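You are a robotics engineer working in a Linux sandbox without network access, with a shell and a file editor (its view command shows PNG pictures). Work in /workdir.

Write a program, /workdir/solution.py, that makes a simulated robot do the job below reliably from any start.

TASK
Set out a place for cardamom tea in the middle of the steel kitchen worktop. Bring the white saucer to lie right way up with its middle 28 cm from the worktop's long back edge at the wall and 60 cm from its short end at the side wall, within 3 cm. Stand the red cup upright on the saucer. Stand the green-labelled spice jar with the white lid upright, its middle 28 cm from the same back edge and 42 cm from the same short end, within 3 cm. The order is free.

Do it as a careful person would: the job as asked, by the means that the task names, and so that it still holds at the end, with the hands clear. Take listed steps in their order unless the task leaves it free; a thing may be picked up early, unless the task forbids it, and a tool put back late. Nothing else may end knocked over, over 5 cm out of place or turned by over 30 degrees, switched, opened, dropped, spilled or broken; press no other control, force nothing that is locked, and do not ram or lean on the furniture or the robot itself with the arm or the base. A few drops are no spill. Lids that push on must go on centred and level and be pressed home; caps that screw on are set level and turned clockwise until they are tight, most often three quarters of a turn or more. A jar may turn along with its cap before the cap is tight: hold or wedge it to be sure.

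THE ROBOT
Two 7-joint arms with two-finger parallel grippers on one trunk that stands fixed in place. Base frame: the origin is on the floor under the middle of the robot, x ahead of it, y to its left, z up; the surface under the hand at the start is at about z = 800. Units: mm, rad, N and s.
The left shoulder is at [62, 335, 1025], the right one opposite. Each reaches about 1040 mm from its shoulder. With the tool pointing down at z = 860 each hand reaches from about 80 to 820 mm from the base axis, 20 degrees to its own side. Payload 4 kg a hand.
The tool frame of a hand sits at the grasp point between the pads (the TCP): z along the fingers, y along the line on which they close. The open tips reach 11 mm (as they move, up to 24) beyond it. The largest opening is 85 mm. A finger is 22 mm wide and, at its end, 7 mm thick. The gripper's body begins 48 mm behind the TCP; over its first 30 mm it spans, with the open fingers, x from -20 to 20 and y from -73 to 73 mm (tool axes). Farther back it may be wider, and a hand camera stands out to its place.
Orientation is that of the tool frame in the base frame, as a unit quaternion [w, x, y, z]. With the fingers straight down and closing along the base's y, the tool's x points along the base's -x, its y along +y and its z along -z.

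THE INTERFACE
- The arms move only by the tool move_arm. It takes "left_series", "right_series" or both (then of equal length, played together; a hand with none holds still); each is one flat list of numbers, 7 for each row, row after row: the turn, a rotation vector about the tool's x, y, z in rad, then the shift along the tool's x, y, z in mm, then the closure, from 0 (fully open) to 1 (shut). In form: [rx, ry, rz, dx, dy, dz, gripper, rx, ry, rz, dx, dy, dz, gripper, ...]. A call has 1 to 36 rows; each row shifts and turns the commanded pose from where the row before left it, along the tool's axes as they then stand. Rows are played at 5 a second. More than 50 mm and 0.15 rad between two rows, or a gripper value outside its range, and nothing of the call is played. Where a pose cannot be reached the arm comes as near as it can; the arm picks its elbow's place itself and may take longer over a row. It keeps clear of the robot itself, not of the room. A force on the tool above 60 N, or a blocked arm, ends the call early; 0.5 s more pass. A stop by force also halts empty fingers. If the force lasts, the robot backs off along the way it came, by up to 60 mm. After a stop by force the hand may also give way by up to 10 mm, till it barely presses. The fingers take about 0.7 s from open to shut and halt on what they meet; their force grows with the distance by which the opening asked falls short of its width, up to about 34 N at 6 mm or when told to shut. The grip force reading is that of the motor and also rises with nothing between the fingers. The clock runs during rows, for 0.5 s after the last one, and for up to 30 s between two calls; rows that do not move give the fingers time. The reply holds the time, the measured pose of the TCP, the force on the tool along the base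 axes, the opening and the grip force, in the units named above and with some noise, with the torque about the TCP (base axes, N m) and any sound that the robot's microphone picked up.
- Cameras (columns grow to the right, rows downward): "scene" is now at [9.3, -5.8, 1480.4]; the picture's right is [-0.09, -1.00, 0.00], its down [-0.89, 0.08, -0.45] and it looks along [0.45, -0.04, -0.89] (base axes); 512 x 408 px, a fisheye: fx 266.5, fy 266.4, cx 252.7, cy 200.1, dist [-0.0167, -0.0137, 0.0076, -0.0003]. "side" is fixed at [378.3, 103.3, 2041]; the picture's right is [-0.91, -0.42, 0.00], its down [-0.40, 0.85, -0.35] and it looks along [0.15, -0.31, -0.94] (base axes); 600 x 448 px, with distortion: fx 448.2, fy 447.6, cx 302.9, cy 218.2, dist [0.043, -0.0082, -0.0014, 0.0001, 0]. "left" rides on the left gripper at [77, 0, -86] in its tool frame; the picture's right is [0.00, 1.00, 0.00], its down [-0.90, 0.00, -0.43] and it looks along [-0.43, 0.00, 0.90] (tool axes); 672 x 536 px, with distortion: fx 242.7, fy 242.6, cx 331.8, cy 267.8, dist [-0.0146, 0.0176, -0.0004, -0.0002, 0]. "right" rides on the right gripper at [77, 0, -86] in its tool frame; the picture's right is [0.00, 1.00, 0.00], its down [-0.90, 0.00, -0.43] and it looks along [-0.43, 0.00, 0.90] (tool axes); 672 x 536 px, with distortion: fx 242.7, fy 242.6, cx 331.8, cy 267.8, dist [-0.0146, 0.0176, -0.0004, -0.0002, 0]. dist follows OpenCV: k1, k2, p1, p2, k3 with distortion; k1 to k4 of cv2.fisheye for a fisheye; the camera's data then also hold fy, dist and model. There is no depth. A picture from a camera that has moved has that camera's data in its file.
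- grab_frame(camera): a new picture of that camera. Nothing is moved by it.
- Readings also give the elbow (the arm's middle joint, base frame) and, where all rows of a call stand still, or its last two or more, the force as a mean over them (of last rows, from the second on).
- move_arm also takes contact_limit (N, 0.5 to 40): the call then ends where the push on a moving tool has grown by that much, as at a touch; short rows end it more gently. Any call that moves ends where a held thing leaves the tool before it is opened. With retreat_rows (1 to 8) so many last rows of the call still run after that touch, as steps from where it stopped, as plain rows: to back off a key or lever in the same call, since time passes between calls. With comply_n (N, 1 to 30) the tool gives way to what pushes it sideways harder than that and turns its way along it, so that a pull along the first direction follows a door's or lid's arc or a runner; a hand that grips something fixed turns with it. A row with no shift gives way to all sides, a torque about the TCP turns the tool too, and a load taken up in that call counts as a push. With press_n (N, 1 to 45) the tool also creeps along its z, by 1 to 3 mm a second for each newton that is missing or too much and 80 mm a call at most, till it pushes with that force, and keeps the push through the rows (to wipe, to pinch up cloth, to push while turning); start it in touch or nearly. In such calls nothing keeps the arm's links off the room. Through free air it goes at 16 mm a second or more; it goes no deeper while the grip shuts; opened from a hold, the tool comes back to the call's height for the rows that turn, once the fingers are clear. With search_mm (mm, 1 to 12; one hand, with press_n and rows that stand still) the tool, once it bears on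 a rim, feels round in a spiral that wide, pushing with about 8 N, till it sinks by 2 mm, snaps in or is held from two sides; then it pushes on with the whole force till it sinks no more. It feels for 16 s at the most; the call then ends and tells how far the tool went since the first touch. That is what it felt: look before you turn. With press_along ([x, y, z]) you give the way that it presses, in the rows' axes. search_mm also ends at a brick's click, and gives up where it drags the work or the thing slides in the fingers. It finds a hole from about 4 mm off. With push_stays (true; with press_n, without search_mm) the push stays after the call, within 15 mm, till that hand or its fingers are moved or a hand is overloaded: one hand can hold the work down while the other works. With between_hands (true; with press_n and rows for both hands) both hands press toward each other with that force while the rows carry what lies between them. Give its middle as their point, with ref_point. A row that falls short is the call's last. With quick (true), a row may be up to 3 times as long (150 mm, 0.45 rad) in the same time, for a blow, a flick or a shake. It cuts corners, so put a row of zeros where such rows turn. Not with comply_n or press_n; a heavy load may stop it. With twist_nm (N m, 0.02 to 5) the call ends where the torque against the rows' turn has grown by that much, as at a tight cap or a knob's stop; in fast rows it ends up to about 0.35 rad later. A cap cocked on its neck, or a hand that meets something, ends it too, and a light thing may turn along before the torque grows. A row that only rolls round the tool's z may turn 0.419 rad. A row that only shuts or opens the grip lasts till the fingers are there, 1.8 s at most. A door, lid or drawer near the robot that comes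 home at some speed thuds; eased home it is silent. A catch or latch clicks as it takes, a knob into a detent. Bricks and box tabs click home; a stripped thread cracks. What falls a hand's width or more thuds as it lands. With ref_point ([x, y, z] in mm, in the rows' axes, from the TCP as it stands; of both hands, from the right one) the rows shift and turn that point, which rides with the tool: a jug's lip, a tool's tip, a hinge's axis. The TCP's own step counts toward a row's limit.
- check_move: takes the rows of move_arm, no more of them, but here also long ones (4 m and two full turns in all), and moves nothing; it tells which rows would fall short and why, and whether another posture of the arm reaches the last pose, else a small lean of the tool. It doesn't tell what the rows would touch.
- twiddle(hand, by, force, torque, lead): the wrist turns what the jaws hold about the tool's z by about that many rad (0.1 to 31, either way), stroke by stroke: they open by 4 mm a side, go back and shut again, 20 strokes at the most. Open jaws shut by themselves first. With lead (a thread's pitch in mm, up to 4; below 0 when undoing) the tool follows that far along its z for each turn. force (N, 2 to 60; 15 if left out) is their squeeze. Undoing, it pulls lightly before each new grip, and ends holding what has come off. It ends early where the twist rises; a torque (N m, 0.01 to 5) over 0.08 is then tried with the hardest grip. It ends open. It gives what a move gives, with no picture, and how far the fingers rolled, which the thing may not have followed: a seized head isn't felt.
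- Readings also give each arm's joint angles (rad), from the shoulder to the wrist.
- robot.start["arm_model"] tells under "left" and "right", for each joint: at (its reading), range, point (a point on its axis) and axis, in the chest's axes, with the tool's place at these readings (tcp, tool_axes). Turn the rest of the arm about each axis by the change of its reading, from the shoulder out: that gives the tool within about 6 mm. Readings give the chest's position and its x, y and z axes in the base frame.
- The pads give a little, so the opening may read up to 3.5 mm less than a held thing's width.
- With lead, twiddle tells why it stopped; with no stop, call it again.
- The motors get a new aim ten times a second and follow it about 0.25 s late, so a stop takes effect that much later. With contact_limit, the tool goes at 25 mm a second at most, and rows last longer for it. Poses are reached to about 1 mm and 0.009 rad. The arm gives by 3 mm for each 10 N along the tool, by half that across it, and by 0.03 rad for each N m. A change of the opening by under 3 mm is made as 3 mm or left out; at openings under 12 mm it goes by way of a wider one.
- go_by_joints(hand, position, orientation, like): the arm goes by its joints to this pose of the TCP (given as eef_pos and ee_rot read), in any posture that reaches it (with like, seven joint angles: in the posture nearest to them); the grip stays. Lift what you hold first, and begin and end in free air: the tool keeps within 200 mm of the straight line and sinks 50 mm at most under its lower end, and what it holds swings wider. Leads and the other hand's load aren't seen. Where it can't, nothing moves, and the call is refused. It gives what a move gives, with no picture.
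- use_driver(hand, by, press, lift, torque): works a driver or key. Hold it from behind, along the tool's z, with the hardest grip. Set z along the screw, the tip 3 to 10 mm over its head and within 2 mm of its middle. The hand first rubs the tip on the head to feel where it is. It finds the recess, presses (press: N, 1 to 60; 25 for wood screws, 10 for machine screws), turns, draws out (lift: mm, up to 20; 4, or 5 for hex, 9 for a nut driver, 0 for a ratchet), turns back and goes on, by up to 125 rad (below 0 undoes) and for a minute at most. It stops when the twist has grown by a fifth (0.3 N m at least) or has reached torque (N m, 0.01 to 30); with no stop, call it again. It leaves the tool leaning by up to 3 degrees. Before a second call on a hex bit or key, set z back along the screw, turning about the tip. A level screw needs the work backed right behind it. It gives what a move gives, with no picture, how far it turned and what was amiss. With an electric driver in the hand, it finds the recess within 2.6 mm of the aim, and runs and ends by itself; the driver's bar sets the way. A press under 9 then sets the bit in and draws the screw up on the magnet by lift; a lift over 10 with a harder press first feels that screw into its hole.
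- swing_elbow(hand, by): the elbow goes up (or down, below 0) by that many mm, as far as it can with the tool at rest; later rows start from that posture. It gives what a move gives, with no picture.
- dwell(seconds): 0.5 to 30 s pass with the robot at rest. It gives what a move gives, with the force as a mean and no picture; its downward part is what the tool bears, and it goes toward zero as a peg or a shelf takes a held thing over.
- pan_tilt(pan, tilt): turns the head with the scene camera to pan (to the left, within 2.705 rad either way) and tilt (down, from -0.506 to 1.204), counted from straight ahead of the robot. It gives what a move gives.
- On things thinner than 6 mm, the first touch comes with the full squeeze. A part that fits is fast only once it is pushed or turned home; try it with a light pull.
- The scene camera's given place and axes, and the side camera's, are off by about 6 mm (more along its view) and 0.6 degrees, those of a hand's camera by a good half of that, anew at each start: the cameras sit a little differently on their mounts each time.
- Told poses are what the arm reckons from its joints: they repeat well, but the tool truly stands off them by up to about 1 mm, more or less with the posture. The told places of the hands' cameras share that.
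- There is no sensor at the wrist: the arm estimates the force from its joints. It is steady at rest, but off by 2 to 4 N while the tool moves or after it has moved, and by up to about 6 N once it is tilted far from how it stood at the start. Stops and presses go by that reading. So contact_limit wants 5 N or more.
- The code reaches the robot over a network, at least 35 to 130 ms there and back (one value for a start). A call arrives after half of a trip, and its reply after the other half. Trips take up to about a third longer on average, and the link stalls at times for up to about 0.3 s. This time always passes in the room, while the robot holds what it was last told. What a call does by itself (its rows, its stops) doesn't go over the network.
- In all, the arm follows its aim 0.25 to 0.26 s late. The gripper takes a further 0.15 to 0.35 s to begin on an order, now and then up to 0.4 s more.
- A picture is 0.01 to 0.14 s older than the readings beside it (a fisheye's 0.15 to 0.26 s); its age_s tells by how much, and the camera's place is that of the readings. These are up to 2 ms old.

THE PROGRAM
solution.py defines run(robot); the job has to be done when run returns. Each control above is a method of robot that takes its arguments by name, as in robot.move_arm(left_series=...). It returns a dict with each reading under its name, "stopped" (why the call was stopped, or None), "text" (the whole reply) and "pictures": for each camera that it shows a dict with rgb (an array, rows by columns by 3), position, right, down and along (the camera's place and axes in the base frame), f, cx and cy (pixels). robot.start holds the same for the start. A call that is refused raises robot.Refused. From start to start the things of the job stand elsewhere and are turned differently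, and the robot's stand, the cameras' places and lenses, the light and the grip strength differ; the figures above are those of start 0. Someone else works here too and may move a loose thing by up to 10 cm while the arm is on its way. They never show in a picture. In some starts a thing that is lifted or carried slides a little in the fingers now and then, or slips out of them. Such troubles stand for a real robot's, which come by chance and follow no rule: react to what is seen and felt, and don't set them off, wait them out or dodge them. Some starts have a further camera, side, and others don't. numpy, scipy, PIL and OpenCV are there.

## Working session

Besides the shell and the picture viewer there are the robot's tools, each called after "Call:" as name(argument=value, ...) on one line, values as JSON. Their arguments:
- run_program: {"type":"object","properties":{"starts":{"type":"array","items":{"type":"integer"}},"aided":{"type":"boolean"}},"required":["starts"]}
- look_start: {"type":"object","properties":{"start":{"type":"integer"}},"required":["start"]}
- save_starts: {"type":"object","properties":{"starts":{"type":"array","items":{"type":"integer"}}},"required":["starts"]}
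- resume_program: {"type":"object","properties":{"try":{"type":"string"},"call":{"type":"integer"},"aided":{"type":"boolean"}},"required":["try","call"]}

Start 0 reads:
time_s: 0.0
left_eef_pos: [392.4, 438.5, 1119.2]
left_ee_rot: [0.0, 0.0, 1.0, 0.0]
left_contact_force: [0.0, 0.0, 0.0]
left_torque: [0.0, 0.0, 0.0]
left_grip_width: 85.1
left_grasp_force: 0.0
left_joint angles: [0.476, 0.094, 0.895, 1.557, -0.073, 1.525, -2.721]
left_elbow: [103.2, 316.9, 1443.2]
right_eef_pos: [457.6, -464.9, 1068.8]
right_ee_rot: [0.0, 0.0, 1.0, 0.0]
right_contact_force: [0.0, 0.0, 0.0]
right_torque: [0.0, 0.0, 0.0]
right_grip_width: 85.1
right_grasp_force: 0.0
right_joint angles: [0.328, 0.337, 0.932, 1.497, -0.271, 1.442, -2.529]
right_elbow: [199.1, -291.0, 1420.1]
chest position: [0.0, -0.1, 1024.7]
chest axes: [[1.0, 0.0, 0.0], [0.0, 1.0, 0.0], [0.0, 0.0, 1.0]]
head pan, tilt: [-0.089, 1.103]
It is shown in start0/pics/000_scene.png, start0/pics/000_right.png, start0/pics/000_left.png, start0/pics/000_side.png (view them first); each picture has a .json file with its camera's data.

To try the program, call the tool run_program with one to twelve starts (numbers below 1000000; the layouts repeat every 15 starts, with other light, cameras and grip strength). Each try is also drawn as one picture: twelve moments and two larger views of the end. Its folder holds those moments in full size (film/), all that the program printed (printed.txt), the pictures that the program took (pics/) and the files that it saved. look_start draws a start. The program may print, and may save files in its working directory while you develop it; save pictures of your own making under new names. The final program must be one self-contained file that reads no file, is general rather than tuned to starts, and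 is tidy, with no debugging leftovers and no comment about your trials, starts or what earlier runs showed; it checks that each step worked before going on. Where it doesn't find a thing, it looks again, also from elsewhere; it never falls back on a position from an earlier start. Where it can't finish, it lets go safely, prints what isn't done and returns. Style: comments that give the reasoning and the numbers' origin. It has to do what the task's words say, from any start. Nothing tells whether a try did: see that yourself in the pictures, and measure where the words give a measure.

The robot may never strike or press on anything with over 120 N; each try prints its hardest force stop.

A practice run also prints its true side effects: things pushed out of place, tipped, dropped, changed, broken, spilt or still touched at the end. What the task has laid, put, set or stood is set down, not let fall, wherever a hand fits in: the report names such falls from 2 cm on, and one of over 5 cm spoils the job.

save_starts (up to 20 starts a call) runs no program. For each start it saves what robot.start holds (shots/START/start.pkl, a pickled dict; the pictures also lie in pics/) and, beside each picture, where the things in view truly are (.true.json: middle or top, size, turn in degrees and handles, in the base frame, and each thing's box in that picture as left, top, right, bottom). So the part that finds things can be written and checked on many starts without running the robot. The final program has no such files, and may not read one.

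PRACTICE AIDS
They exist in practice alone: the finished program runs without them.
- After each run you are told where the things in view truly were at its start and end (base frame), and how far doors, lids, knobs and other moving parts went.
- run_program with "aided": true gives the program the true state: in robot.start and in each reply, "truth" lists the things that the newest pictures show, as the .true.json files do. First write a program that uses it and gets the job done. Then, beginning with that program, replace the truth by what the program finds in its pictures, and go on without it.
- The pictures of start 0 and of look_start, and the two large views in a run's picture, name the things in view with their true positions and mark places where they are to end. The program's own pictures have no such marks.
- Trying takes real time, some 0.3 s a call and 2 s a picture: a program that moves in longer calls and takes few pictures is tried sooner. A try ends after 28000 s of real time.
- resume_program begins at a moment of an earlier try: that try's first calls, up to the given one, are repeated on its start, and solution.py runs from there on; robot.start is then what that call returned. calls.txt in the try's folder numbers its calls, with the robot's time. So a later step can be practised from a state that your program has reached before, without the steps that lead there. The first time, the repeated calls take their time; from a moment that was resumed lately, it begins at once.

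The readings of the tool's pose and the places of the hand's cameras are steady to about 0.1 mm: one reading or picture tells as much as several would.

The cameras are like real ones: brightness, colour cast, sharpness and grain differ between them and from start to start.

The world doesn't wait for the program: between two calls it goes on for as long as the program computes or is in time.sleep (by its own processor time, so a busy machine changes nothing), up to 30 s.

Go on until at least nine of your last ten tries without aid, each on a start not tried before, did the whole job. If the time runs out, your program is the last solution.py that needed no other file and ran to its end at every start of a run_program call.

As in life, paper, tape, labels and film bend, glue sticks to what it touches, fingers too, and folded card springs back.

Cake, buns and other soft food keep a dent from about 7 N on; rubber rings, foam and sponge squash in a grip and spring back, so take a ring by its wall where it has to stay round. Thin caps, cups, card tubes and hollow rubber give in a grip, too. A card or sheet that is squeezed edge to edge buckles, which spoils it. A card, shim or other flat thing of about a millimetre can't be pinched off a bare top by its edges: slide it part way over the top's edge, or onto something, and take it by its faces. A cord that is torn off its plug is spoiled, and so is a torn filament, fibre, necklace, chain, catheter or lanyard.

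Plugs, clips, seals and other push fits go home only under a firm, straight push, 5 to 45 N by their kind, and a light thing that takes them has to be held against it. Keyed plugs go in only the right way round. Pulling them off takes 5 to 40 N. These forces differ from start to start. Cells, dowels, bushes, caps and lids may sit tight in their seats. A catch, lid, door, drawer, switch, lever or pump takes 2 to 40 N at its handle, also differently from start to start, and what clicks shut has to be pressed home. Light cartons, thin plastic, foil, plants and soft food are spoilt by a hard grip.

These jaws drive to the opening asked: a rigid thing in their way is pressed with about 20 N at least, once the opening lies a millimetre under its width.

```bash
cd /workdir; ls -laR . | head -50; cat start0/pics/*.json; nproc; free -g; python -c "import cv2,scipy,numpy;print(cv2.__version__,scipy.__version__,numpy.__version__)"
```

```text
.:
total 16
drwxr-xr-x  4 agent agent 4096 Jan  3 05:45 .
drwxr-xr-x 22 root  root  4096 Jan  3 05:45 ..
drwxr-xr-x  2 agent agent 4096 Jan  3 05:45 pics
drwxr-xr-x  3 agent agent 4096 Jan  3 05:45 start0

./pics:
total 8
drwxr-xr-x 2 agent agent 4096 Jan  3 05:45 .
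drwxr-xr-x 4 agent agent 4096 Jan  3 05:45 ..

./start0:
total 12
drwxr-xr-x 3 agent agent 4096 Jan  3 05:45 .
drwxr-xr-x 4 agent agent 4096 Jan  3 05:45 ..
drwxr-xr-x 2 agent agent 4096 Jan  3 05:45 pics

./start0/pics:
total 1648
drwxr-xr-x 2 agent agent   4096 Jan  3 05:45 .
drwxr-xr-x 3 agent agent   4096 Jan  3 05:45 ..
-rw-r--r-- 1 agent agent    274 Jan  1  1970 000_left.json
-rw-r--r-- 1 agent agent 456978 Jan  1  1970 000_left.png
-rw-r--r-- 1 agent agent    271 Jan  1  1970 000_right.json
-rw-r--r-- 1 agent agent 524773 Jan  1  1970 000_right.png
-rw-r--r-- 1 agent agent    271 Jan  1  1970 000_scene.json
-rw-r--r-- 1 agent agent 273010 Jan  1  1970 000_scene.png
-rw-r--r-- 1 agent agent    275 Jan  1  1970 000_side.json
-rw-r--r-- 1 agent agent 400996 Jan  1  1970 000_side.png
{"position": [316.7, 438.5, 1204.9], "right": [0.0013, 1.0, -0.0001], "down": [0.9024, -0.0011, 0.4307], "along": [0.4307, -0.0006, -0.9024], "f": 242.7, "cx": 331.8, "cy": 267.8, "fy": 242.6, "dist": [-0.0146, 0.0176, -0.0004, -0.0002, 0], "model": "radial", "age_s": 0.05}{"position": [380.1, -464.9, 1155.0], "right": [0.0012, 1.0, -0.0], "down": [0.9023, -0.001, 0.4312], "along": [0.4312, -0.0006, -0.9023], "f": 242.7, "cx": 331.8, "cy": 267.8, "fy": 242.6, "dist": [-0.0146, 0.0176, -0.0004, -0.0002, 0], "model": "radial", "age_s": 0.04}{"position": [9.3, -5.8, 1480.4], "right": [-0.0891, -0.996, 0.0], "down": [-0.8893, 0.0795, -0.4504], "along": [0.4486, -0.0401, -0.8928], "f": 266.5, "cx": 252.7, "cy": 200.1, "fy": 266.4, "dist": [-0.0167, -0.0137, 0.0076, -0.0003], "model": "fisheye", "age_s": 0.229}{"position": [378.3, 103.3, 2041.0], "right": [-0.9065, -0.4221, 0.0], "down": [-0.3961, 0.8508, -0.3454], "along": [0.1458, -0.3131, -0.9385], "f": 448.2, "cx": 302.9, "cy": 218.2, "fy":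 447.6, "dist": [0.043, -0.0082, -0.0014, 0.0001, 0], "model": "radial", "age_s": 0.098}2
               total        used        free      shared  buff/cache   available
Mem:               3           0           3           0           0           3
Swap:              0           0           0
4.12.0 1.16.1 2.3.5
```

View /workdir/start0/pics/000_scene.png

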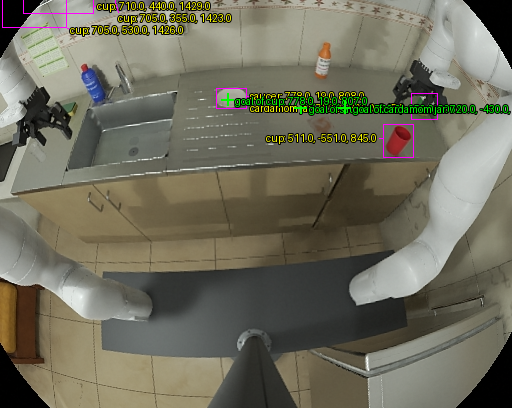

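View /workdir/start0/pics/000_right.png

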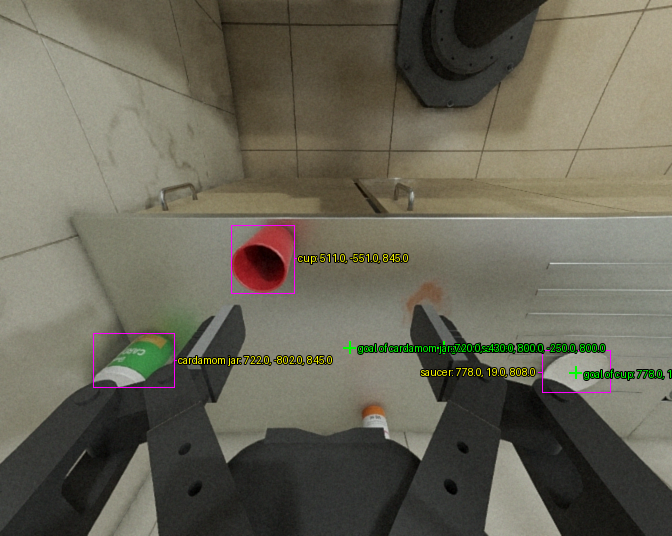

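View /workdir/start0/pics/000_left.png

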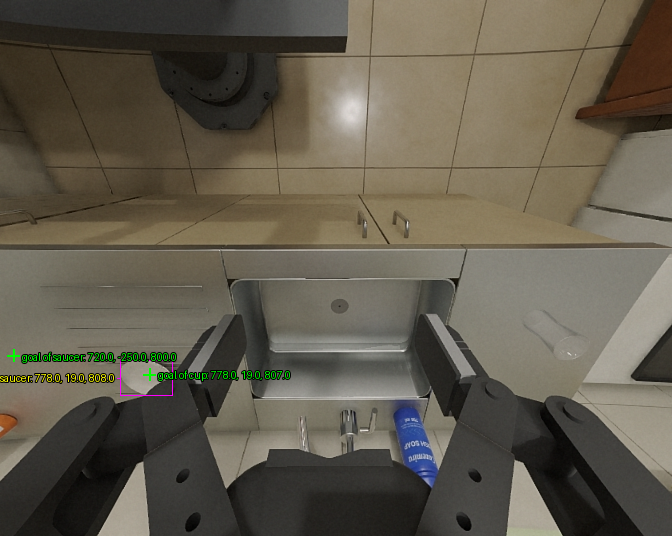

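View /workdir/start0/pics/000_side.png

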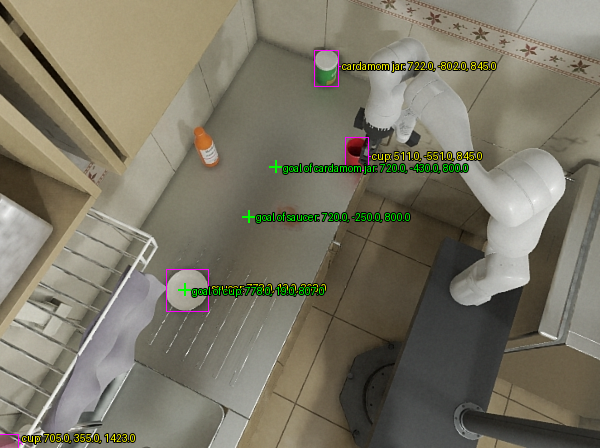

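Call:
save_starts(starts=[0,1,2,3,4,5,6,7,8,9,10,11,12,13,14,15,16,17,18,19])

```text
shots/0: start.pkl, pics/000_scene.true.json, pics/000_right.true.json, pics/000_left.true.json, pics/000_side.true.json
shots/1: start.pkl, pics/000_scene.true.json, pics/000_right.true.json, pics/000_left.true.json, pics/000_side.true.json
shots/2: start.pkl, pics/000_scene.true.json, pics/000_right.true.json, pics/000_left.true.json, pics/000_side.true.json
shots/3: start.pkl, pics/000_scene.true.json, pics/000_right.true.json, pics/000_left.true.json, pics/000_side.true.json
shots/4: start.pkl, pics/000_scene.true.json, pics/000_right.true.json, pics/000_left.true.json, pics/000_side.true.json
shots/5: start.pkl, pics/000_scene.true.json, pics/000_right.true.json, pics/000_left.true.json, pics/000_side.true.json
shots/6: start.pkl, pics/000_scene.true.json, pics/000_right.true.json, pics/000_left.true.json, pics/000_side.true.json
shots/7: start.pkl, pics/000_scene.true.json, pics/000_right.true.json, pics/000_left.true.json, pics/000_side.true.json
shots/8: start.pkl, pics/000_scene.true.json, pics/000_right.true.json, pics/000_left.true.json, pics/000_side.true.json
shots/9: start.pkl, pics/000_scene.true.json, pics/000_right.true.json, pics/000_left.true.json, pics/000_side.true.json
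shots/10: start.pkl, pics/000_scene.true.json, pics/000_right.true.json, pics/000_left.true.json, pics/000_side.true.json
shots/11: start.pkl, pics/000_scene.true.json, pics/000_right.true.json, pics/000_left.true.json, pics/000_side.true.json
shots/12: start.pkl, pics/000_scene.true.json, pics/000_right.true.json, pics/000_left.true.json, pics/000_side.true.json
shots/13: start.pkl, pics/000_scene.true.json, pics/000_right.true.json, pics/000_left.true.json, pics/000_side.true.json
shots/14: start.pkl, pics/000_scene.true.json, pics/000_right.true.json, pics/000_left.true.json, pics/000_side.true.json
shots/15: start.pkl, pics/000_scene.true.json, pics/000_right.true.json, pics/000_left.true.json, pics/000_side.true.json
shots/16: start.pkl, pics/000_scene.true.json, pics/000_right.true.json, pics/000_left.true.json, pics/000_side.true.json
shots/17: start.pkl, pics/000_scene.true.json, pics/000_right.true.json, pics/000_left.true.json, pics/000_side.true.json
shots/18: start.pkl, pics/000_scene.true.json, pics/000_right.true.json, pics/000_left.true.json, pics/000_side.true.json
shots/19: start.pkl, pics/000_scene.true.json, pics/000_right.true.json, pics/000_left.true.json, pics/000_side.true.json
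```

```bash
cd /workdir; ls shots/0 shots/0/pics; cat shots/0/pics/000_scene.true.json; echo; cat shots/0/pics/000_side.true.json; echo; python -c "
import pickle
s=pickle.load(open('shots/0/start.pkl','rb'))
for k,v in s.items():
    if k=='pictures':
        for c,p in v.items(): print(c,{a:(b.shape if hasattr(b,'shape') else b) for a,b in p.items()})
    else: print(k,repr(v))
"
```

```text
shots/0:
pics
start.pkl

shots/0/pics:
000_left.json
000_left.png
000_left.true.json
000_right.json
000_right.png
000_right.true.json
000_scene.json
000_scene.png
000_scene.true.json
000_side.json
000_side.png
000_side.true.json
{"time_s": 0.0, "things": [{"name": "saucer", "centre": [778.0, 19.0, 808.0], "size": [116.0, 113.0, 16.0], "yaw": -43.0, "tilt": 0, "foot_top_z": [800.0, 816.0], "box": [216, 88, 246, 108]}, {"name": "kitchen counter", "top": [730.0, -300.0, 800.0], "size": [1000.0, 440.0], "yaw": -90.0}, {"name": "cup", "centre": [511.0, -551.0, 845.0], "size": [68.0, 66.0, 90.0], "yaw": -91.0, "tilt": 0, "foot_top_z": [800.0, 890.0], "box": [383, 124, 413, 157]}, {"name": "cardamom jar", "centre": [722.0, -802.0, 845.0], "size": [72.0, 72.0, 90.0], "yaw": -64.0, "tilt": 0, "foot_top_z": [800.0, 890.0], "box": [411, 93, 437, 119]}, {"name": "cup", "centre": [710.0, 440.0, 1429.0], "size": [68.0, 66.0, 82.0], "yaw": -90.0, "tilt": 0, "foot_top_z": [1388.0, 1470.0], "box": [23, -50, 93, 13]}, {"name": "cup", "centre": [705.0, 355.0, 1423.0], "size": [68.0, 66.0, 70.0], "yaw": -90.0, "tilt": 0, "foot_top_z": [1388.0, 1458.0], "box": [52, -54, 114, -2]}, {"name": "cup", "centre": [705.0, 530.0, 1426.0], "size": [68.0, 66.0, 76.0], "yaw": -90.0, "tilt": 0, "foot_top_z": [1388.0, 1464.0], "box": [2, -36, 66, 27]}]}
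{"time_s": 0.0, "things": [{"name": "saucer", "centre": [778.0, 19.0, 808.0], "size": [116.0, 113.0, 16.0], "yaw": -43.0, "tilt": 0, "foot_top_z": [800.0, 816.0], "box": [166, 269, 208, 311]}, {"name": "kitchen counter", "top": [730.0, -300.0, 800.0], "size": [1000.0, 440.0], "yaw": -90.0}, {"name": "cup", "centre": [511.0, -551.0, 845.0], "size": [68.0, 66.0, 90.0], "yaw": -91.0, "tilt": 0, "foot_top_z": [800.0, 890.0], "box": [345, 137, 368, 170]}, {"name": "cardamom jar", "centre": [722.0, -802.0, 845.0], "size": [72.0, 72.0, 90.0], "yaw": -64.0, "tilt": 0, "foot_top_z": [800.0, 890.0], "box": [314, 50, 338, 86]}, {"name": "cup", "centre": [710.0, 440.0, 1429.0], "size": [68.0, 66.0, 82.0], "yaw": -90.0, "tilt": 0, "foot_top_z": [1388.0, 1470.0]}, {"name": "cup", "centre": [705.0, 355.0, 1423.0], "size": [68.0, 66.0, 70.0], "yaw": -90.0, "tilt": 0, "foot_top_z": [1388.0, 1458.0], "box": [-15, 434, 18, 454]}, {"name": "cup", "centre": [705.0, 530.0, 1426.0], "size": [68.0, 66.0, 76.0], "yaw": -90.0, "tilt": 0, "foot_top_z": [1388.0, 1464.0]}]}
stopped None
text 'time_s: 0.0\nleft_eef_pos: [392.4, 438.5, 1119.2]\nleft_ee_rot: [0.0, 0.0, 1.0, 0.0]\nleft_contact_force: [0.0, 0.0, 0.0]\nleft_torque: [0.0, 0.0, 0.0]\nleft_grip_width: 85.1\nleft_grasp_force: 0.0\nleft_joint angles: [0.476, 0.094, 0.895, 1.557, -0.073, 1.525, -2.721]\nleft_elbow: [103.2, 316.9, 1443.2]\nright_eef_pos: [457.6, -464.9, 1068.8]\nright_ee_rot: [0.0, 0.0, 1.0, 0.0]\nright_contact_force: [0.0, 0.0, 0.0]\nright_torque: [0.0, 0.0, 0.0]\nright_grip_width: 85.1\nright_grasp_force: 0.0\nright_joint angles: [0.328, 0.337, 0.932, 1.497, -0.271, 1.442, -2.529]\nright_elbow: [199.1, -291.0, 1420.1]\nchest position: [0.0, -0.1, 1024.7]\nchest axes: [[1.0, 0.0, 0.0], [0.0, 1.0, 0.0], [0.0, 0.0, 1.0]]\nhead pan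, tilt: [-0.089, 1.103]'
time_s 0.0
left_eef_pos [392.4, 438.5, 1119.2]
left_ee_rot [0.0, 0.0, 1.0, 0.0]
left_contact_force [0.0, 0.0, 0.0]
left_torque [0.0, 0.0, 0.0]
left_grip_width 85.1
left_grasp_force 0.0
left_joint angles [0.476, 0.094, 0.895, 1.557, -0.073, 1.525, -2.721]
left_elbow [103.2, 316.9, 1443.2]
right_eef_pos [457.6, -464.9, 1068.8]
right_ee_rot [0.0, 0.0, 1.0, 0.0]
right_contact_force [0.0, 0.0, 0.0]
right_torque [0.0, 0.0, 0.0]
right_grip_width 85.1
right_grasp_force 0.0
right_joint angles [0.328, 0.337, 0.932, 1.497, -0.271, 1.442, -2.529]
right_elbow [199.1, -291.0, 1420.1]
chest position [0.0, -0.1, 1024.7]
chest axes [[1.0, 0.0, 0.0], [0.0, 1.0, 0.0], [0.0, 0.0, 1.0]]
head pan, tilt [-0.089, 1.103]
scene {'position': (3,), 'right': (3,), 'down': (3,), 'along': (3,), 'f': 266.5, 'cx': 252.7, 'cy': 200.1, 'fy': 266.4, 'dist': (4,), 'model': 'fisheye', 'age_s': 0.229, 'rgb': (408, 512, 3)}
right {'position': (3,), 'right': (3,), 'down': (3,), 'along': (3,), 'f': 242.7, 'cx': 331.8, 'cy': 267.8, 'fy': 242.6, 'dist': (5,), 'model': 'radial', 'age_s': 0.04, 'rgb': (536, 672, 3)}
left {'position': (3,), 'right': (3,), 'down': (3,), 'along': (3,), 'f': 242.7, 'cx': 331.8, 'cy': 267.8, 'fy': 242.6, 'dist': (5,), 'model': 'radial', 'age_s': 0.05, 'rgb': (536, 672, 3)}
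side {'position': (3,), 'right': (3,), 'down': (3,), 'along': (3,), 'f': 448.2, 'cx': 302.9, 'cy': 218.2, 'fy': 447.6, 'dist': (5,), 'model': 'radial', 'age_s': 0.098, 'rgb': (448, 600, 3)}
arm_model {'left': {'at': [0.47665, 0.09372, 0.8957, 1.55701, -0.0733, 1.52594, -2.72114], 'range': [[-3.05433, 3.05433], [-2.19911, 2.19911], [-3.05433, 3.05433], [0.03491, 2.53073], [-3.05433, 3.05433], [-2.04204, 2.04204], [-3.05433, 3.05433]], 'point': [[60.0, 330.0, -128.4], [62.5, 334.8, 0.0], [82.9, 331.4, 209.5], [103.0, 316.5, 418.4], [295.7, 395.7, 408.6], [392.4, 438.7, 403.9], [392.5, 438.5, 236.4]], 'axis': [[0.0, 0.0, -1.0], [0.4588, 0.8885, 0.0], [0.0832, -0.043, 0.9956], [-0.4038, 0.9119, 0.0731], [0.9121, 0.4075, -0.0448], [-0.4079, 0.913, -0.0001], [0.0001, -0.0001, -1.0]], 'slides': [False, False, False, False, False, False, False], 'tcp': [392.5, 438.5, 94.4], 'tool_axes': [[-1.0, 0.0003, -0.0001], [0.0003, 1.0, -0.0001], [0.0001, -0.0001, -1.0]]}, 'right': {'at': [0.32725, 0.3365, 0.93131, 1.49819, -0.27053, 1.44182, -2.52968], 'range': [[-3.05433, 3.05433], [-2.19911, 2.19911], [-3.05433, 3.05433], [0.03491, 2.53073], [-3.05433, 3.05433], [-2.04204, 2.04204], [-3.05433, 3.05433]], 'point': [[60.0, -330.0, -128.4], [61.7, -335.1, 0.0], [129.5, -318.8, 198.6], [198.7, -291.3, 395.5], [371.3, -404.8, 367.1], [457.4, -465.0, 353.5], [457.6, -464.9, 186.1]], 'axis': [[0.0, 0.0, 1.0], [-0.3215, 0.9469, 0.0], [-0.3126, -0.1061, -0.9439], [0.5253, 0.8086, -0.2649], [-0.812, 0.5694, 0.1281], [0.5742, 0.8187, 0.0001], [-0.0005, 0.0002, 1.0]], 'slides': [False, False, False, False, False, False, False], 'tcp': [457.6, -465.0, 44.0], 'tool_axes': [[-1.0, -0.0003, -0.0005], [-0.0003, 1.0, -0.0002], [0.0005, -0.0002, -1.0]]}}
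```

```bash
cd /workdir; cat > tr.py <<'E'
import json,glob,pickle,sys
for s in range(20):
    st=pickle.load(open(f'shots/{s}/start.pkl','rb'))
    seen={}
    for f in glob.glob(f'shots/{s}/pics/*.true.json'):
        for t in json.load(open(f))['things']:
            t.pop('box',None)
            seen[(t['name'],tuple(t.get('centre',t.get('top'))))]=t
    print('---',s,st['left_eef_pos'],st['right_eef_pos'],st['head pan, tilt'],list(st['pictures']))
    for k,t in sorted(seen.items()):
        if k[1][2]>1200: continue
        print('   ',list(t.values()))
E
python tr.py
python -c "
from PIL import Image
for cam in ['scene','side','right']:
  ims=[Image.open(f'shots/{s}/pics/000_{cam}.png') for s in range(16)]
  w,h=ims[0].size
  M=Image.new('RGB',(w*4,h*4))
  for i,im in enumerate(ims): M.paste(im,(i%4*w,i//4*h))
  M.save(f'pics/m_{cam}.png')
"
```

```text
--- 0 [392.4, 438.5, 1119.2] [457.6, -464.9, 1068.8] [-0.089, 1.103] ['scene', 'right', 'left', 'side']
    ['cardamom jar', [722.0, -802.0, 845.0], [72.0, 72.0, 90.0], -64.0, 0, [800.0, 890.0]]
    ['cup', [511.0, -551.0, 845.0], [68.0, 66.0, 90.0], -91.0, 0, [800.0, 890.0]]
    ['kitchen counter', [730.0, -300.0, 800.0], [1000.0, 440.0], -90.0]
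    ['saucer', [778.0, 19.0, 808.0], [116.0, 113.0, 16.0], -43.0, 0, [800.0, 816.0]]
--- 1 [374.9, -31.5, 1058.9] [457.9, -500.1, 1102.8] [-0.112, 0.565] ['scene', 'right', 'left', 'side']
    ['cardamom jar', [692.0, -828.0, 845.0], [72.0, 72.0, 90.0], -144.0, 0, [800.0, 890.0]]
    ['cup', [528.0, -511.0, 845.0], [68.0, 66.0, 90.0], -160.0, 0, [800.0, 890.0]]
    ['kitchen counter', [730.0, -450.0, 800.0], [1000.0, 440.0], -90.0]
    ['saucer', [605.0, -211.0, 808.0], [116.0, 113.0, 16.0], 71.0, 0, [800.0, 816.0]]
--- 2 [208.3, 782.0, 991.5] [373.4, 47.7, 1065.5] [0.778, 1.04] ['scene', 'right', 'left', 'side']
    ['cardamom jar', [701.0, 670.0, 845.0], [72.0, 72.0, 90.0], -88.0, 0, [800.0, 890.0]]
    ['cup', [538.0, 648.0, 845.0], [68.0, 66.0, 90.0], 9.0, 0, [800.0, 890.0]]
    ['hand soap bottle', [395.0, 970.0, 885.0], [52.0, 52.0, 170.0], 0.0, 0, [800.0, 970.0]]
    ['intercom handset', [-10.0, 997.0, 1120.0], [46.0, 37.0, 170.0], 0.0, 0, [1035.0, 1205.0]]
    ['kitchen counter', [500.0, 780.0, 800.0], [1000.0, 440.0], 0.0]
    ['saucer', [175.0, 655.0, 808.0], [116.0, 113.0, 16.0], -104.0, 0, [800.0, 816.0]]
--- 3 [376.2, -12.1, 1114.8] [341.9, -503.2, 1102.3] [-0.154, 0.649] ['scene', 'right', 'left', 'side']
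    ['cardamom jar', [635.0, -626.0, 845.0], [72.0, 72.0, 90.0], -70.0, 0, [800.0, 890.0]]
    ['cup', [558.0, -466.0, 845.0], [68.0, 66.0, 90.0], 51.0, 0, [800.0, 890.0]]
    ['kitchen counter', [730.0, -450.0, 800.0], [1000.0, 440.0], -90.0]
    ['saucer', [600.0, -176.0, 808.0], [116.0, 113.0, 16.0], 157.0, 0, [800.0, 816.0]]
--- 4 [519.8, 449.8, 1039.1] [430.5, -590.8, 1052.2] [-0.449, 0.815] ['scene', 'right', 'left', 'side']
    ['cardamom jar', [534.0, -779.0, 845.0], [72.0, 72.0, 90.0], 124.0, 0, [800.0, 890.0]]
    ['cup', [733.0, -574.0, 845.0], [68.0, 66.0, 90.0], -115.0, 0, [800.0, 890.0]]
    ['kitchen counter', [730.0, -300.0, 800.0], [1000.0, 440.0], -90.0]
    ['kitchen tap lever', [897.0, 531.0, 844.0], [[860.0, 535.0, 848.0]], 'turns', [0.0, 1.0, 0.0], [930.0, 510.0, 840.0], -0.0, [0.0, 55.0]]
    ['saucer', [608.0, -179.0, 808.0], [116.0, 113.0, 16.0], 170.0, 0, [800.0, 816.0]]
--- 5 [72.0, 804.5, 992.4] [375.6, 16.3, 1120.3] [0.895, 0.792] ['scene', 'right', 'left', 'side']
    ['cardamom jar', [603.0, 565.0, 845.0], [72.0, 72.0, 90.0], -93.0, 0, [800.0, 890.0]]
    ['cup', [325.0, 825.0, 845.0], [68.0, 66.0, 90.0], 41.0, 0, [800.0, 890.0]]
    ['hand soap bottle', [360.0, 970.0, 885.0], [52.0, 52.0, 170.0], 0.0, 0, [800.0, 970.0]]
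    ['intercom handset', [40.0, 997.0, 1120.0], [46.0, 37.0, 170.0], 0.0, 0, [1035.0, 1205.0]]
    ['kitchen counter', [550.0, 780.0, 800.0], [1000.0, 440.0], 0.0]
    ['kitchen tap lever', [-281.0, 947.0, 844.0], [[-285.0, 910.0, 848.0]], 'turns', [-1.0, 0.0, 0.0], [-260.0, 980.0, 840.0], -0.0, [0.0, 55.0]]
    ['saucer', [128.0, 748.0, 808.0], [116.0, 113.0, 16.0], 103.0, 0, [800.0, 816.0]]
--- 6 [418.0, 347.7, 1121.9] [453.4, -75.2, 1058.7] [0.291, 0.707] ['scene', 'right', 'left', 'side']
    ['cardamom jar', [940.0, -180.0, 845.0], [72.0, 72.0, 90.0], -19.0, 0, [800.0, 890.0]]
    ['cup', [752.0, 81.0, 845.0], [68.0, 66.0, 90.0], 136.0, 0, [800.0, 890.0]]
    ['intercom handset', [663.0, 677.0, 1120.0], [46.0, 37.0, 170.0], -45.0, 0, [1035.0, 1205.0]]
    ['kitchen counter', [870.0, 163.0, 800.0], [1000.0, 440.0], -45.0]
    ['saucer', [590.0, 457.0, 808.0], [116.0, 113.0, 16.0], -44.0, 0, [800.0, 816.0]]
--- 7 [543.0, -24.8, 1074.6] [447.7, -438.0, 1117.3] [-0.698, 1.154] ['scene', 'right', 'left', 'side']
    ['cardamom jar', [678.0, -805.0, 845.0], [72.0, 72.0, 90.0], -1.0, 0, [800.0, 890.0]]
    ['cup', [670.0, -356.0, 845.0], [68.0, 66.0, 90.0], 0.0, 0, [800.0, 890.0]]
    ['kitchen counter', [730.0, -300.0, 800.0], [1000.0, 440.0], -90.0]
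    ['saucer', [724.0, -72.0, 808.0], [116.0, 113.0, 16.0], 91.0, 0, [800.0, 816.0]]
--- 8 [535.4, -94.1, 1016.3] [406.7, -476.1, 1110.8] [-0.407, 0.663] ['scene', 'right', 'left', 'side']
    ['cardamom jar', [752.0, -744.0, 845.0], [72.0, 72.0, 90.0], 109.0, 0, [800.0, 890.0]]
    ['cup', [712.0, -550.0, 845.0], [68.0, 66.0, 90.0], -81.0, 0, [800.0, 890.0]]
    ['kitchen counter', [730.0, -300.0, 800.0], [1000.0, 440.0], -90.0]
    ['saucer', [607.0, -76.0, 808.0], [116.0, 113.0, 16.0], -169.0, 0, [800.0, 816.0]]
--- 9 [451.8, -87.3, 1067.2] [473.3, -570.0, 1049.7] [-0.319, 0.826] ['scene', 'right', 'left', 'side']
    ['cardamom jar', [540.0, -784.0, 845.0], [72.0, 72.0, 90.0], 158.0, 0, [800.0, 890.0]]
    ['cup', [712.0, -575.0, 845.0], [68.0, 66.0, 90.0], -6.0, 0, [800.0, 890.0]]
    ['kitchen counter', [730.0, -300.0, 800.0], [1000.0, 440.0], -90.0]
    ['saucer', [527.0, -35.0, 808.0], [116.0, 113.0, 16.0], -5.0, 0, [800.0, 816.0]]
--- 10 [460.0, 289.0, 1085.3] [442.6, -126.2, 1042.7] [0.005, 0.82] ['scene', 'right', 'left', 'side']
    ['cardamom jar', [933.0, -93.0, 845.0], [72.0, 72.0, 90.0], -143.0, 0, [800.0, 890.0]]
    ['cup', [901.0, 17.0, 845.0], [68.0, 66.0, 90.0], 148.0, 0, [800.0, 890.0]]
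    ['intercom handset', [663.0, 677.0, 1120.0], [46.0, 37.0, 170.0], -45.0, 0, [1035.0, 1205.0]]
    ['kitchen counter', [870.0, 163.0, 800.0], [1000.0, 440.0], -45.0]
    ['saucer', [646.0, 184.0, 808.0], [116.0, 113.0, 16.0], 154.0, 0, [800.0, 816.0]]
--- 11 [376.0, -18.0, 1040.7] [376.0, -498.3, 1121.7] [-0.819, 0.447] ['scene', 'right', 'left', 'side']
    ['cardamom jar', [657.0, -688.0, 845.0], [72.0, 72.0, 90.0], 65.0, 0, [800.0, 890.0]]
    ['cup', [626.0, -412.0, 845.0], [68.0, 66.0, 90.0], 94.0, 0, [800.0, 890.0]]
    ['kitchen counter', [780.0, -550.0, 800.0], [1000.0, 440.0], -90.0]
    ['saucer', [631.0, -184.0, 808.0], [116.0, 113.0, 16.0], 107.0, 0, [800.0, 816.0]]
--- 12 [403.4, 363.4, 1121.8] [450.5, -92.1, 1039.0] [0.405, 0.942] ['scene', 'right', 'left', 'side']
    ['cardamom jar', [998.0, 7.0, 845.0], [72.0, 72.0, 90.0], -95.0, 0, [800.0, 890.0]]
    ['cup', [710.0, 144.0, 845.0], [68.0, 66.0, 90.0], -167.0, 0, [800.0, 890.0]]
    ['intercom handset', [663.0, 677.0, 1120.0], [46.0, 37.0, 170.0], -45.0, 0, [1035.0, 1205.0]]
    ['kitchen counter', [870.0, 163.0, 800.0], [1000.0, 440.0], -45.0]
    ['saucer', [591.0, 311.0, 808.0], [116.0, 113.0, 16.0], -135.0, 0, [800.0, 816.0]]
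--- 13 [500.1, 507.8, 1050.8] [426.8, -459.6, 1104.7] [-0.25, 0.768] ['scene', 'right', 'left', 'side']
    ['cardamom jar', [646.0, -742.0, 845.0], [72.0, 72.0, 90.0], 20.0, 0, [800.0, 890.0]]
    ['cup', [540.0, -296.0, 845.0], [68.0, 66.0, 90.0], -24.0, 0, [800.0, 890.0]]
    ['kitchen counter', [730.0, -300.0, 800.0], [1000.0, 440.0], -90.0]
    ['kitchen tap lever', [897.0, 531.0, 844.0], [[860.0, 535.0, 848.0]], 'turns', [0.0, 1.0, 0.0], [930.0, 510.0, 840.0], -0.0, [0.0, 55.0]]
    ['saucer', [720.0, 66.0, 808.0], [116.0, 113.0, 16.0], -95.0, 0, [800.0, 816.0]]
    ['tea glass', [620.0, 850.0, 843.0], [58.0, 57.0, 86.0], -90.0, 0, [800.0, 886.0]]
--- 14 [439.4, 320.5, 1100.9] [452.8, -78.3, 1116.3] [0.443, 1.091] ['scene', 'right', 'left', 'side']
    ['cardamom jar', [950.0, -200.0, 845.0], [72.0, 72.0, 90.0], -17.0, 0, [800.0, 890.0]]
    ['cup', [635.0, 239.0, 845.0], [68.0, 66.0, 90.0], 153.0, 0, [800.0, 890.0]]
    ['intercom handset', [663.0, 677.0, 1120.0], [46.0, 37.0, 170.0], -45.0, 0, [1035.0, 1205.0]]
    ['kitchen counter', [870.0, 163.0, 800.0], [1000.0, 440.0], -45.0]
    ['saucer', [473.0, 416.0, 808.0], [116.0, 113.0, 16.0], 152.0, 0, [800.0, 816.0]]
--- 15 [392.4, 438.2, 1100.9] [449.9, -415.1, 1040.7] [-0.546, 0.555] ['scene', 'right', 'left', 'side']
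    ['cardamom jar', [722.0, -802.0, 845.0], [72.0, 72.0, 90.0], -64.0, 0, [800.0, 890.0]]
    ['cup', [511.0, -551.0, 845.0], [68.0, 66.0, 90.0], -91.0, 0, [800.0, 890.0]]
    ['kitchen counter', [730.0, -300.0, 800.0], [1000.0, 440.0], -90.0]
    ['saucer', [778.0, 19.0, 808.0], [116.0, 113.0, 16.0], -43.0, 0, [800.0, 816.0]]
--- 16 [374.8, -33.8, 1025.1] [516.3, -547.2, 1028.7] [-0.81, 1.147] ['scene', 'right', 'left', 'side']
    ['cardamom jar', [692.0, -828.0, 845.0], [72.0, 72.0, 90.0], -144.0, 0, [800.0, 890.0]]
    ['cup', [528.0, -511.0, 845.0], [68.0, 66.0, 90.0], -161.0, 0, [800.0, 890.0]]
    ['hand soap bottle', [920.0, -532.0, 885.0], [52.0, 52.0, 170.0], -90.0, 0, [800.0, 970.0]]
    ['kitchen counter', [730.0, -450.0, 800.0], [1000.0, 440.0], -90.0]
    ['saucer', [605.0, -211.0, 808.0], [116.0, 113.0, 16.0], 71.0, 0, [800.0, 816.0]]
--- 17 [208.3, 781.9, 991.5] [373.6, 46.0, 1023.5] [0.579, 0.845] ['scene', 'right', 'left', 'side']
    ['cardamom jar', [701.0, 670.0, 845.0], [72.0, 72.0, 90.0], -88.0, 0, [800.0, 890.0]]
    ['cup', [538.0, 648.0, 845.0], [68.0, 66.0, 90.0], 9.0, 0, [800.0, 890.0]]
    ['hand soap bottle', [395.0, 970.0, 885.0], [52.0, 52.0, 170.0], 0.0, 0, [800.0, 970.0]]
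    ['intercom handset', [-10.0, 997.0, 1120.0], [46.0, 37.0, 170.0], 0.0, 0, [1035.0, 1205.0]]
    ['kitchen counter', [500.0, 780.0, 800.0], [1000.0, 440.0], 0.0]
    ['saucer', [175.0, 655.0, 808.0], [116.0, 113.0, 16.0], -104.0, 0, [800.0, 816.0]]
--- 18 [374.8, -33.3, 992.0] [258.7, -379.4, 1059.0] [-0.34, 0.796] ['scene', 'right', 'left', 'side']
    ['cardamom jar', [635.0, -626.0, 845.0], [72.0, 72.0, 90.0], -70.0, 0, [800.0, 890.0]]
    ['cup', [558.0, -466.0, 845.0], [68.0, 66.0, 90.0], 51.0, 0, [800.0, 890.0]]
    ['kitchen counter', [730.0, -450.0, 800.0], [1000.0, 440.0], -90.0]
    ['saucer', [600.0, -176.0, 808.0], [116.0, 113.0, 16.0], 157.0, 0, [800.0, 816.0]]
--- 19 [533.9, -102.0, 1019.6] [456.4, -559.8, 1043.4] [-0.752, 1.044] ['scene', 'right', 'left', 'side']
    ['cardamom jar', [534.0, -779.0, 845.0], [72.0, 72.0, 90.0], 124.0, 0, [800.0, 890.0]]
    ['cup', [733.0, -574.0, 845.0], [68.0, 66.0, 90.0], -115.0, 0, [800.0, 890.0]]
    ['kitchen counter', [730.0, -300.0, 800.0], [1000.0, 440.0], -90.0]
    ['saucer', [608.0, -179.0, 808.0], [116.0, 113.0, 16.0], 169.0, 0, [800.0, 816.0]]
```

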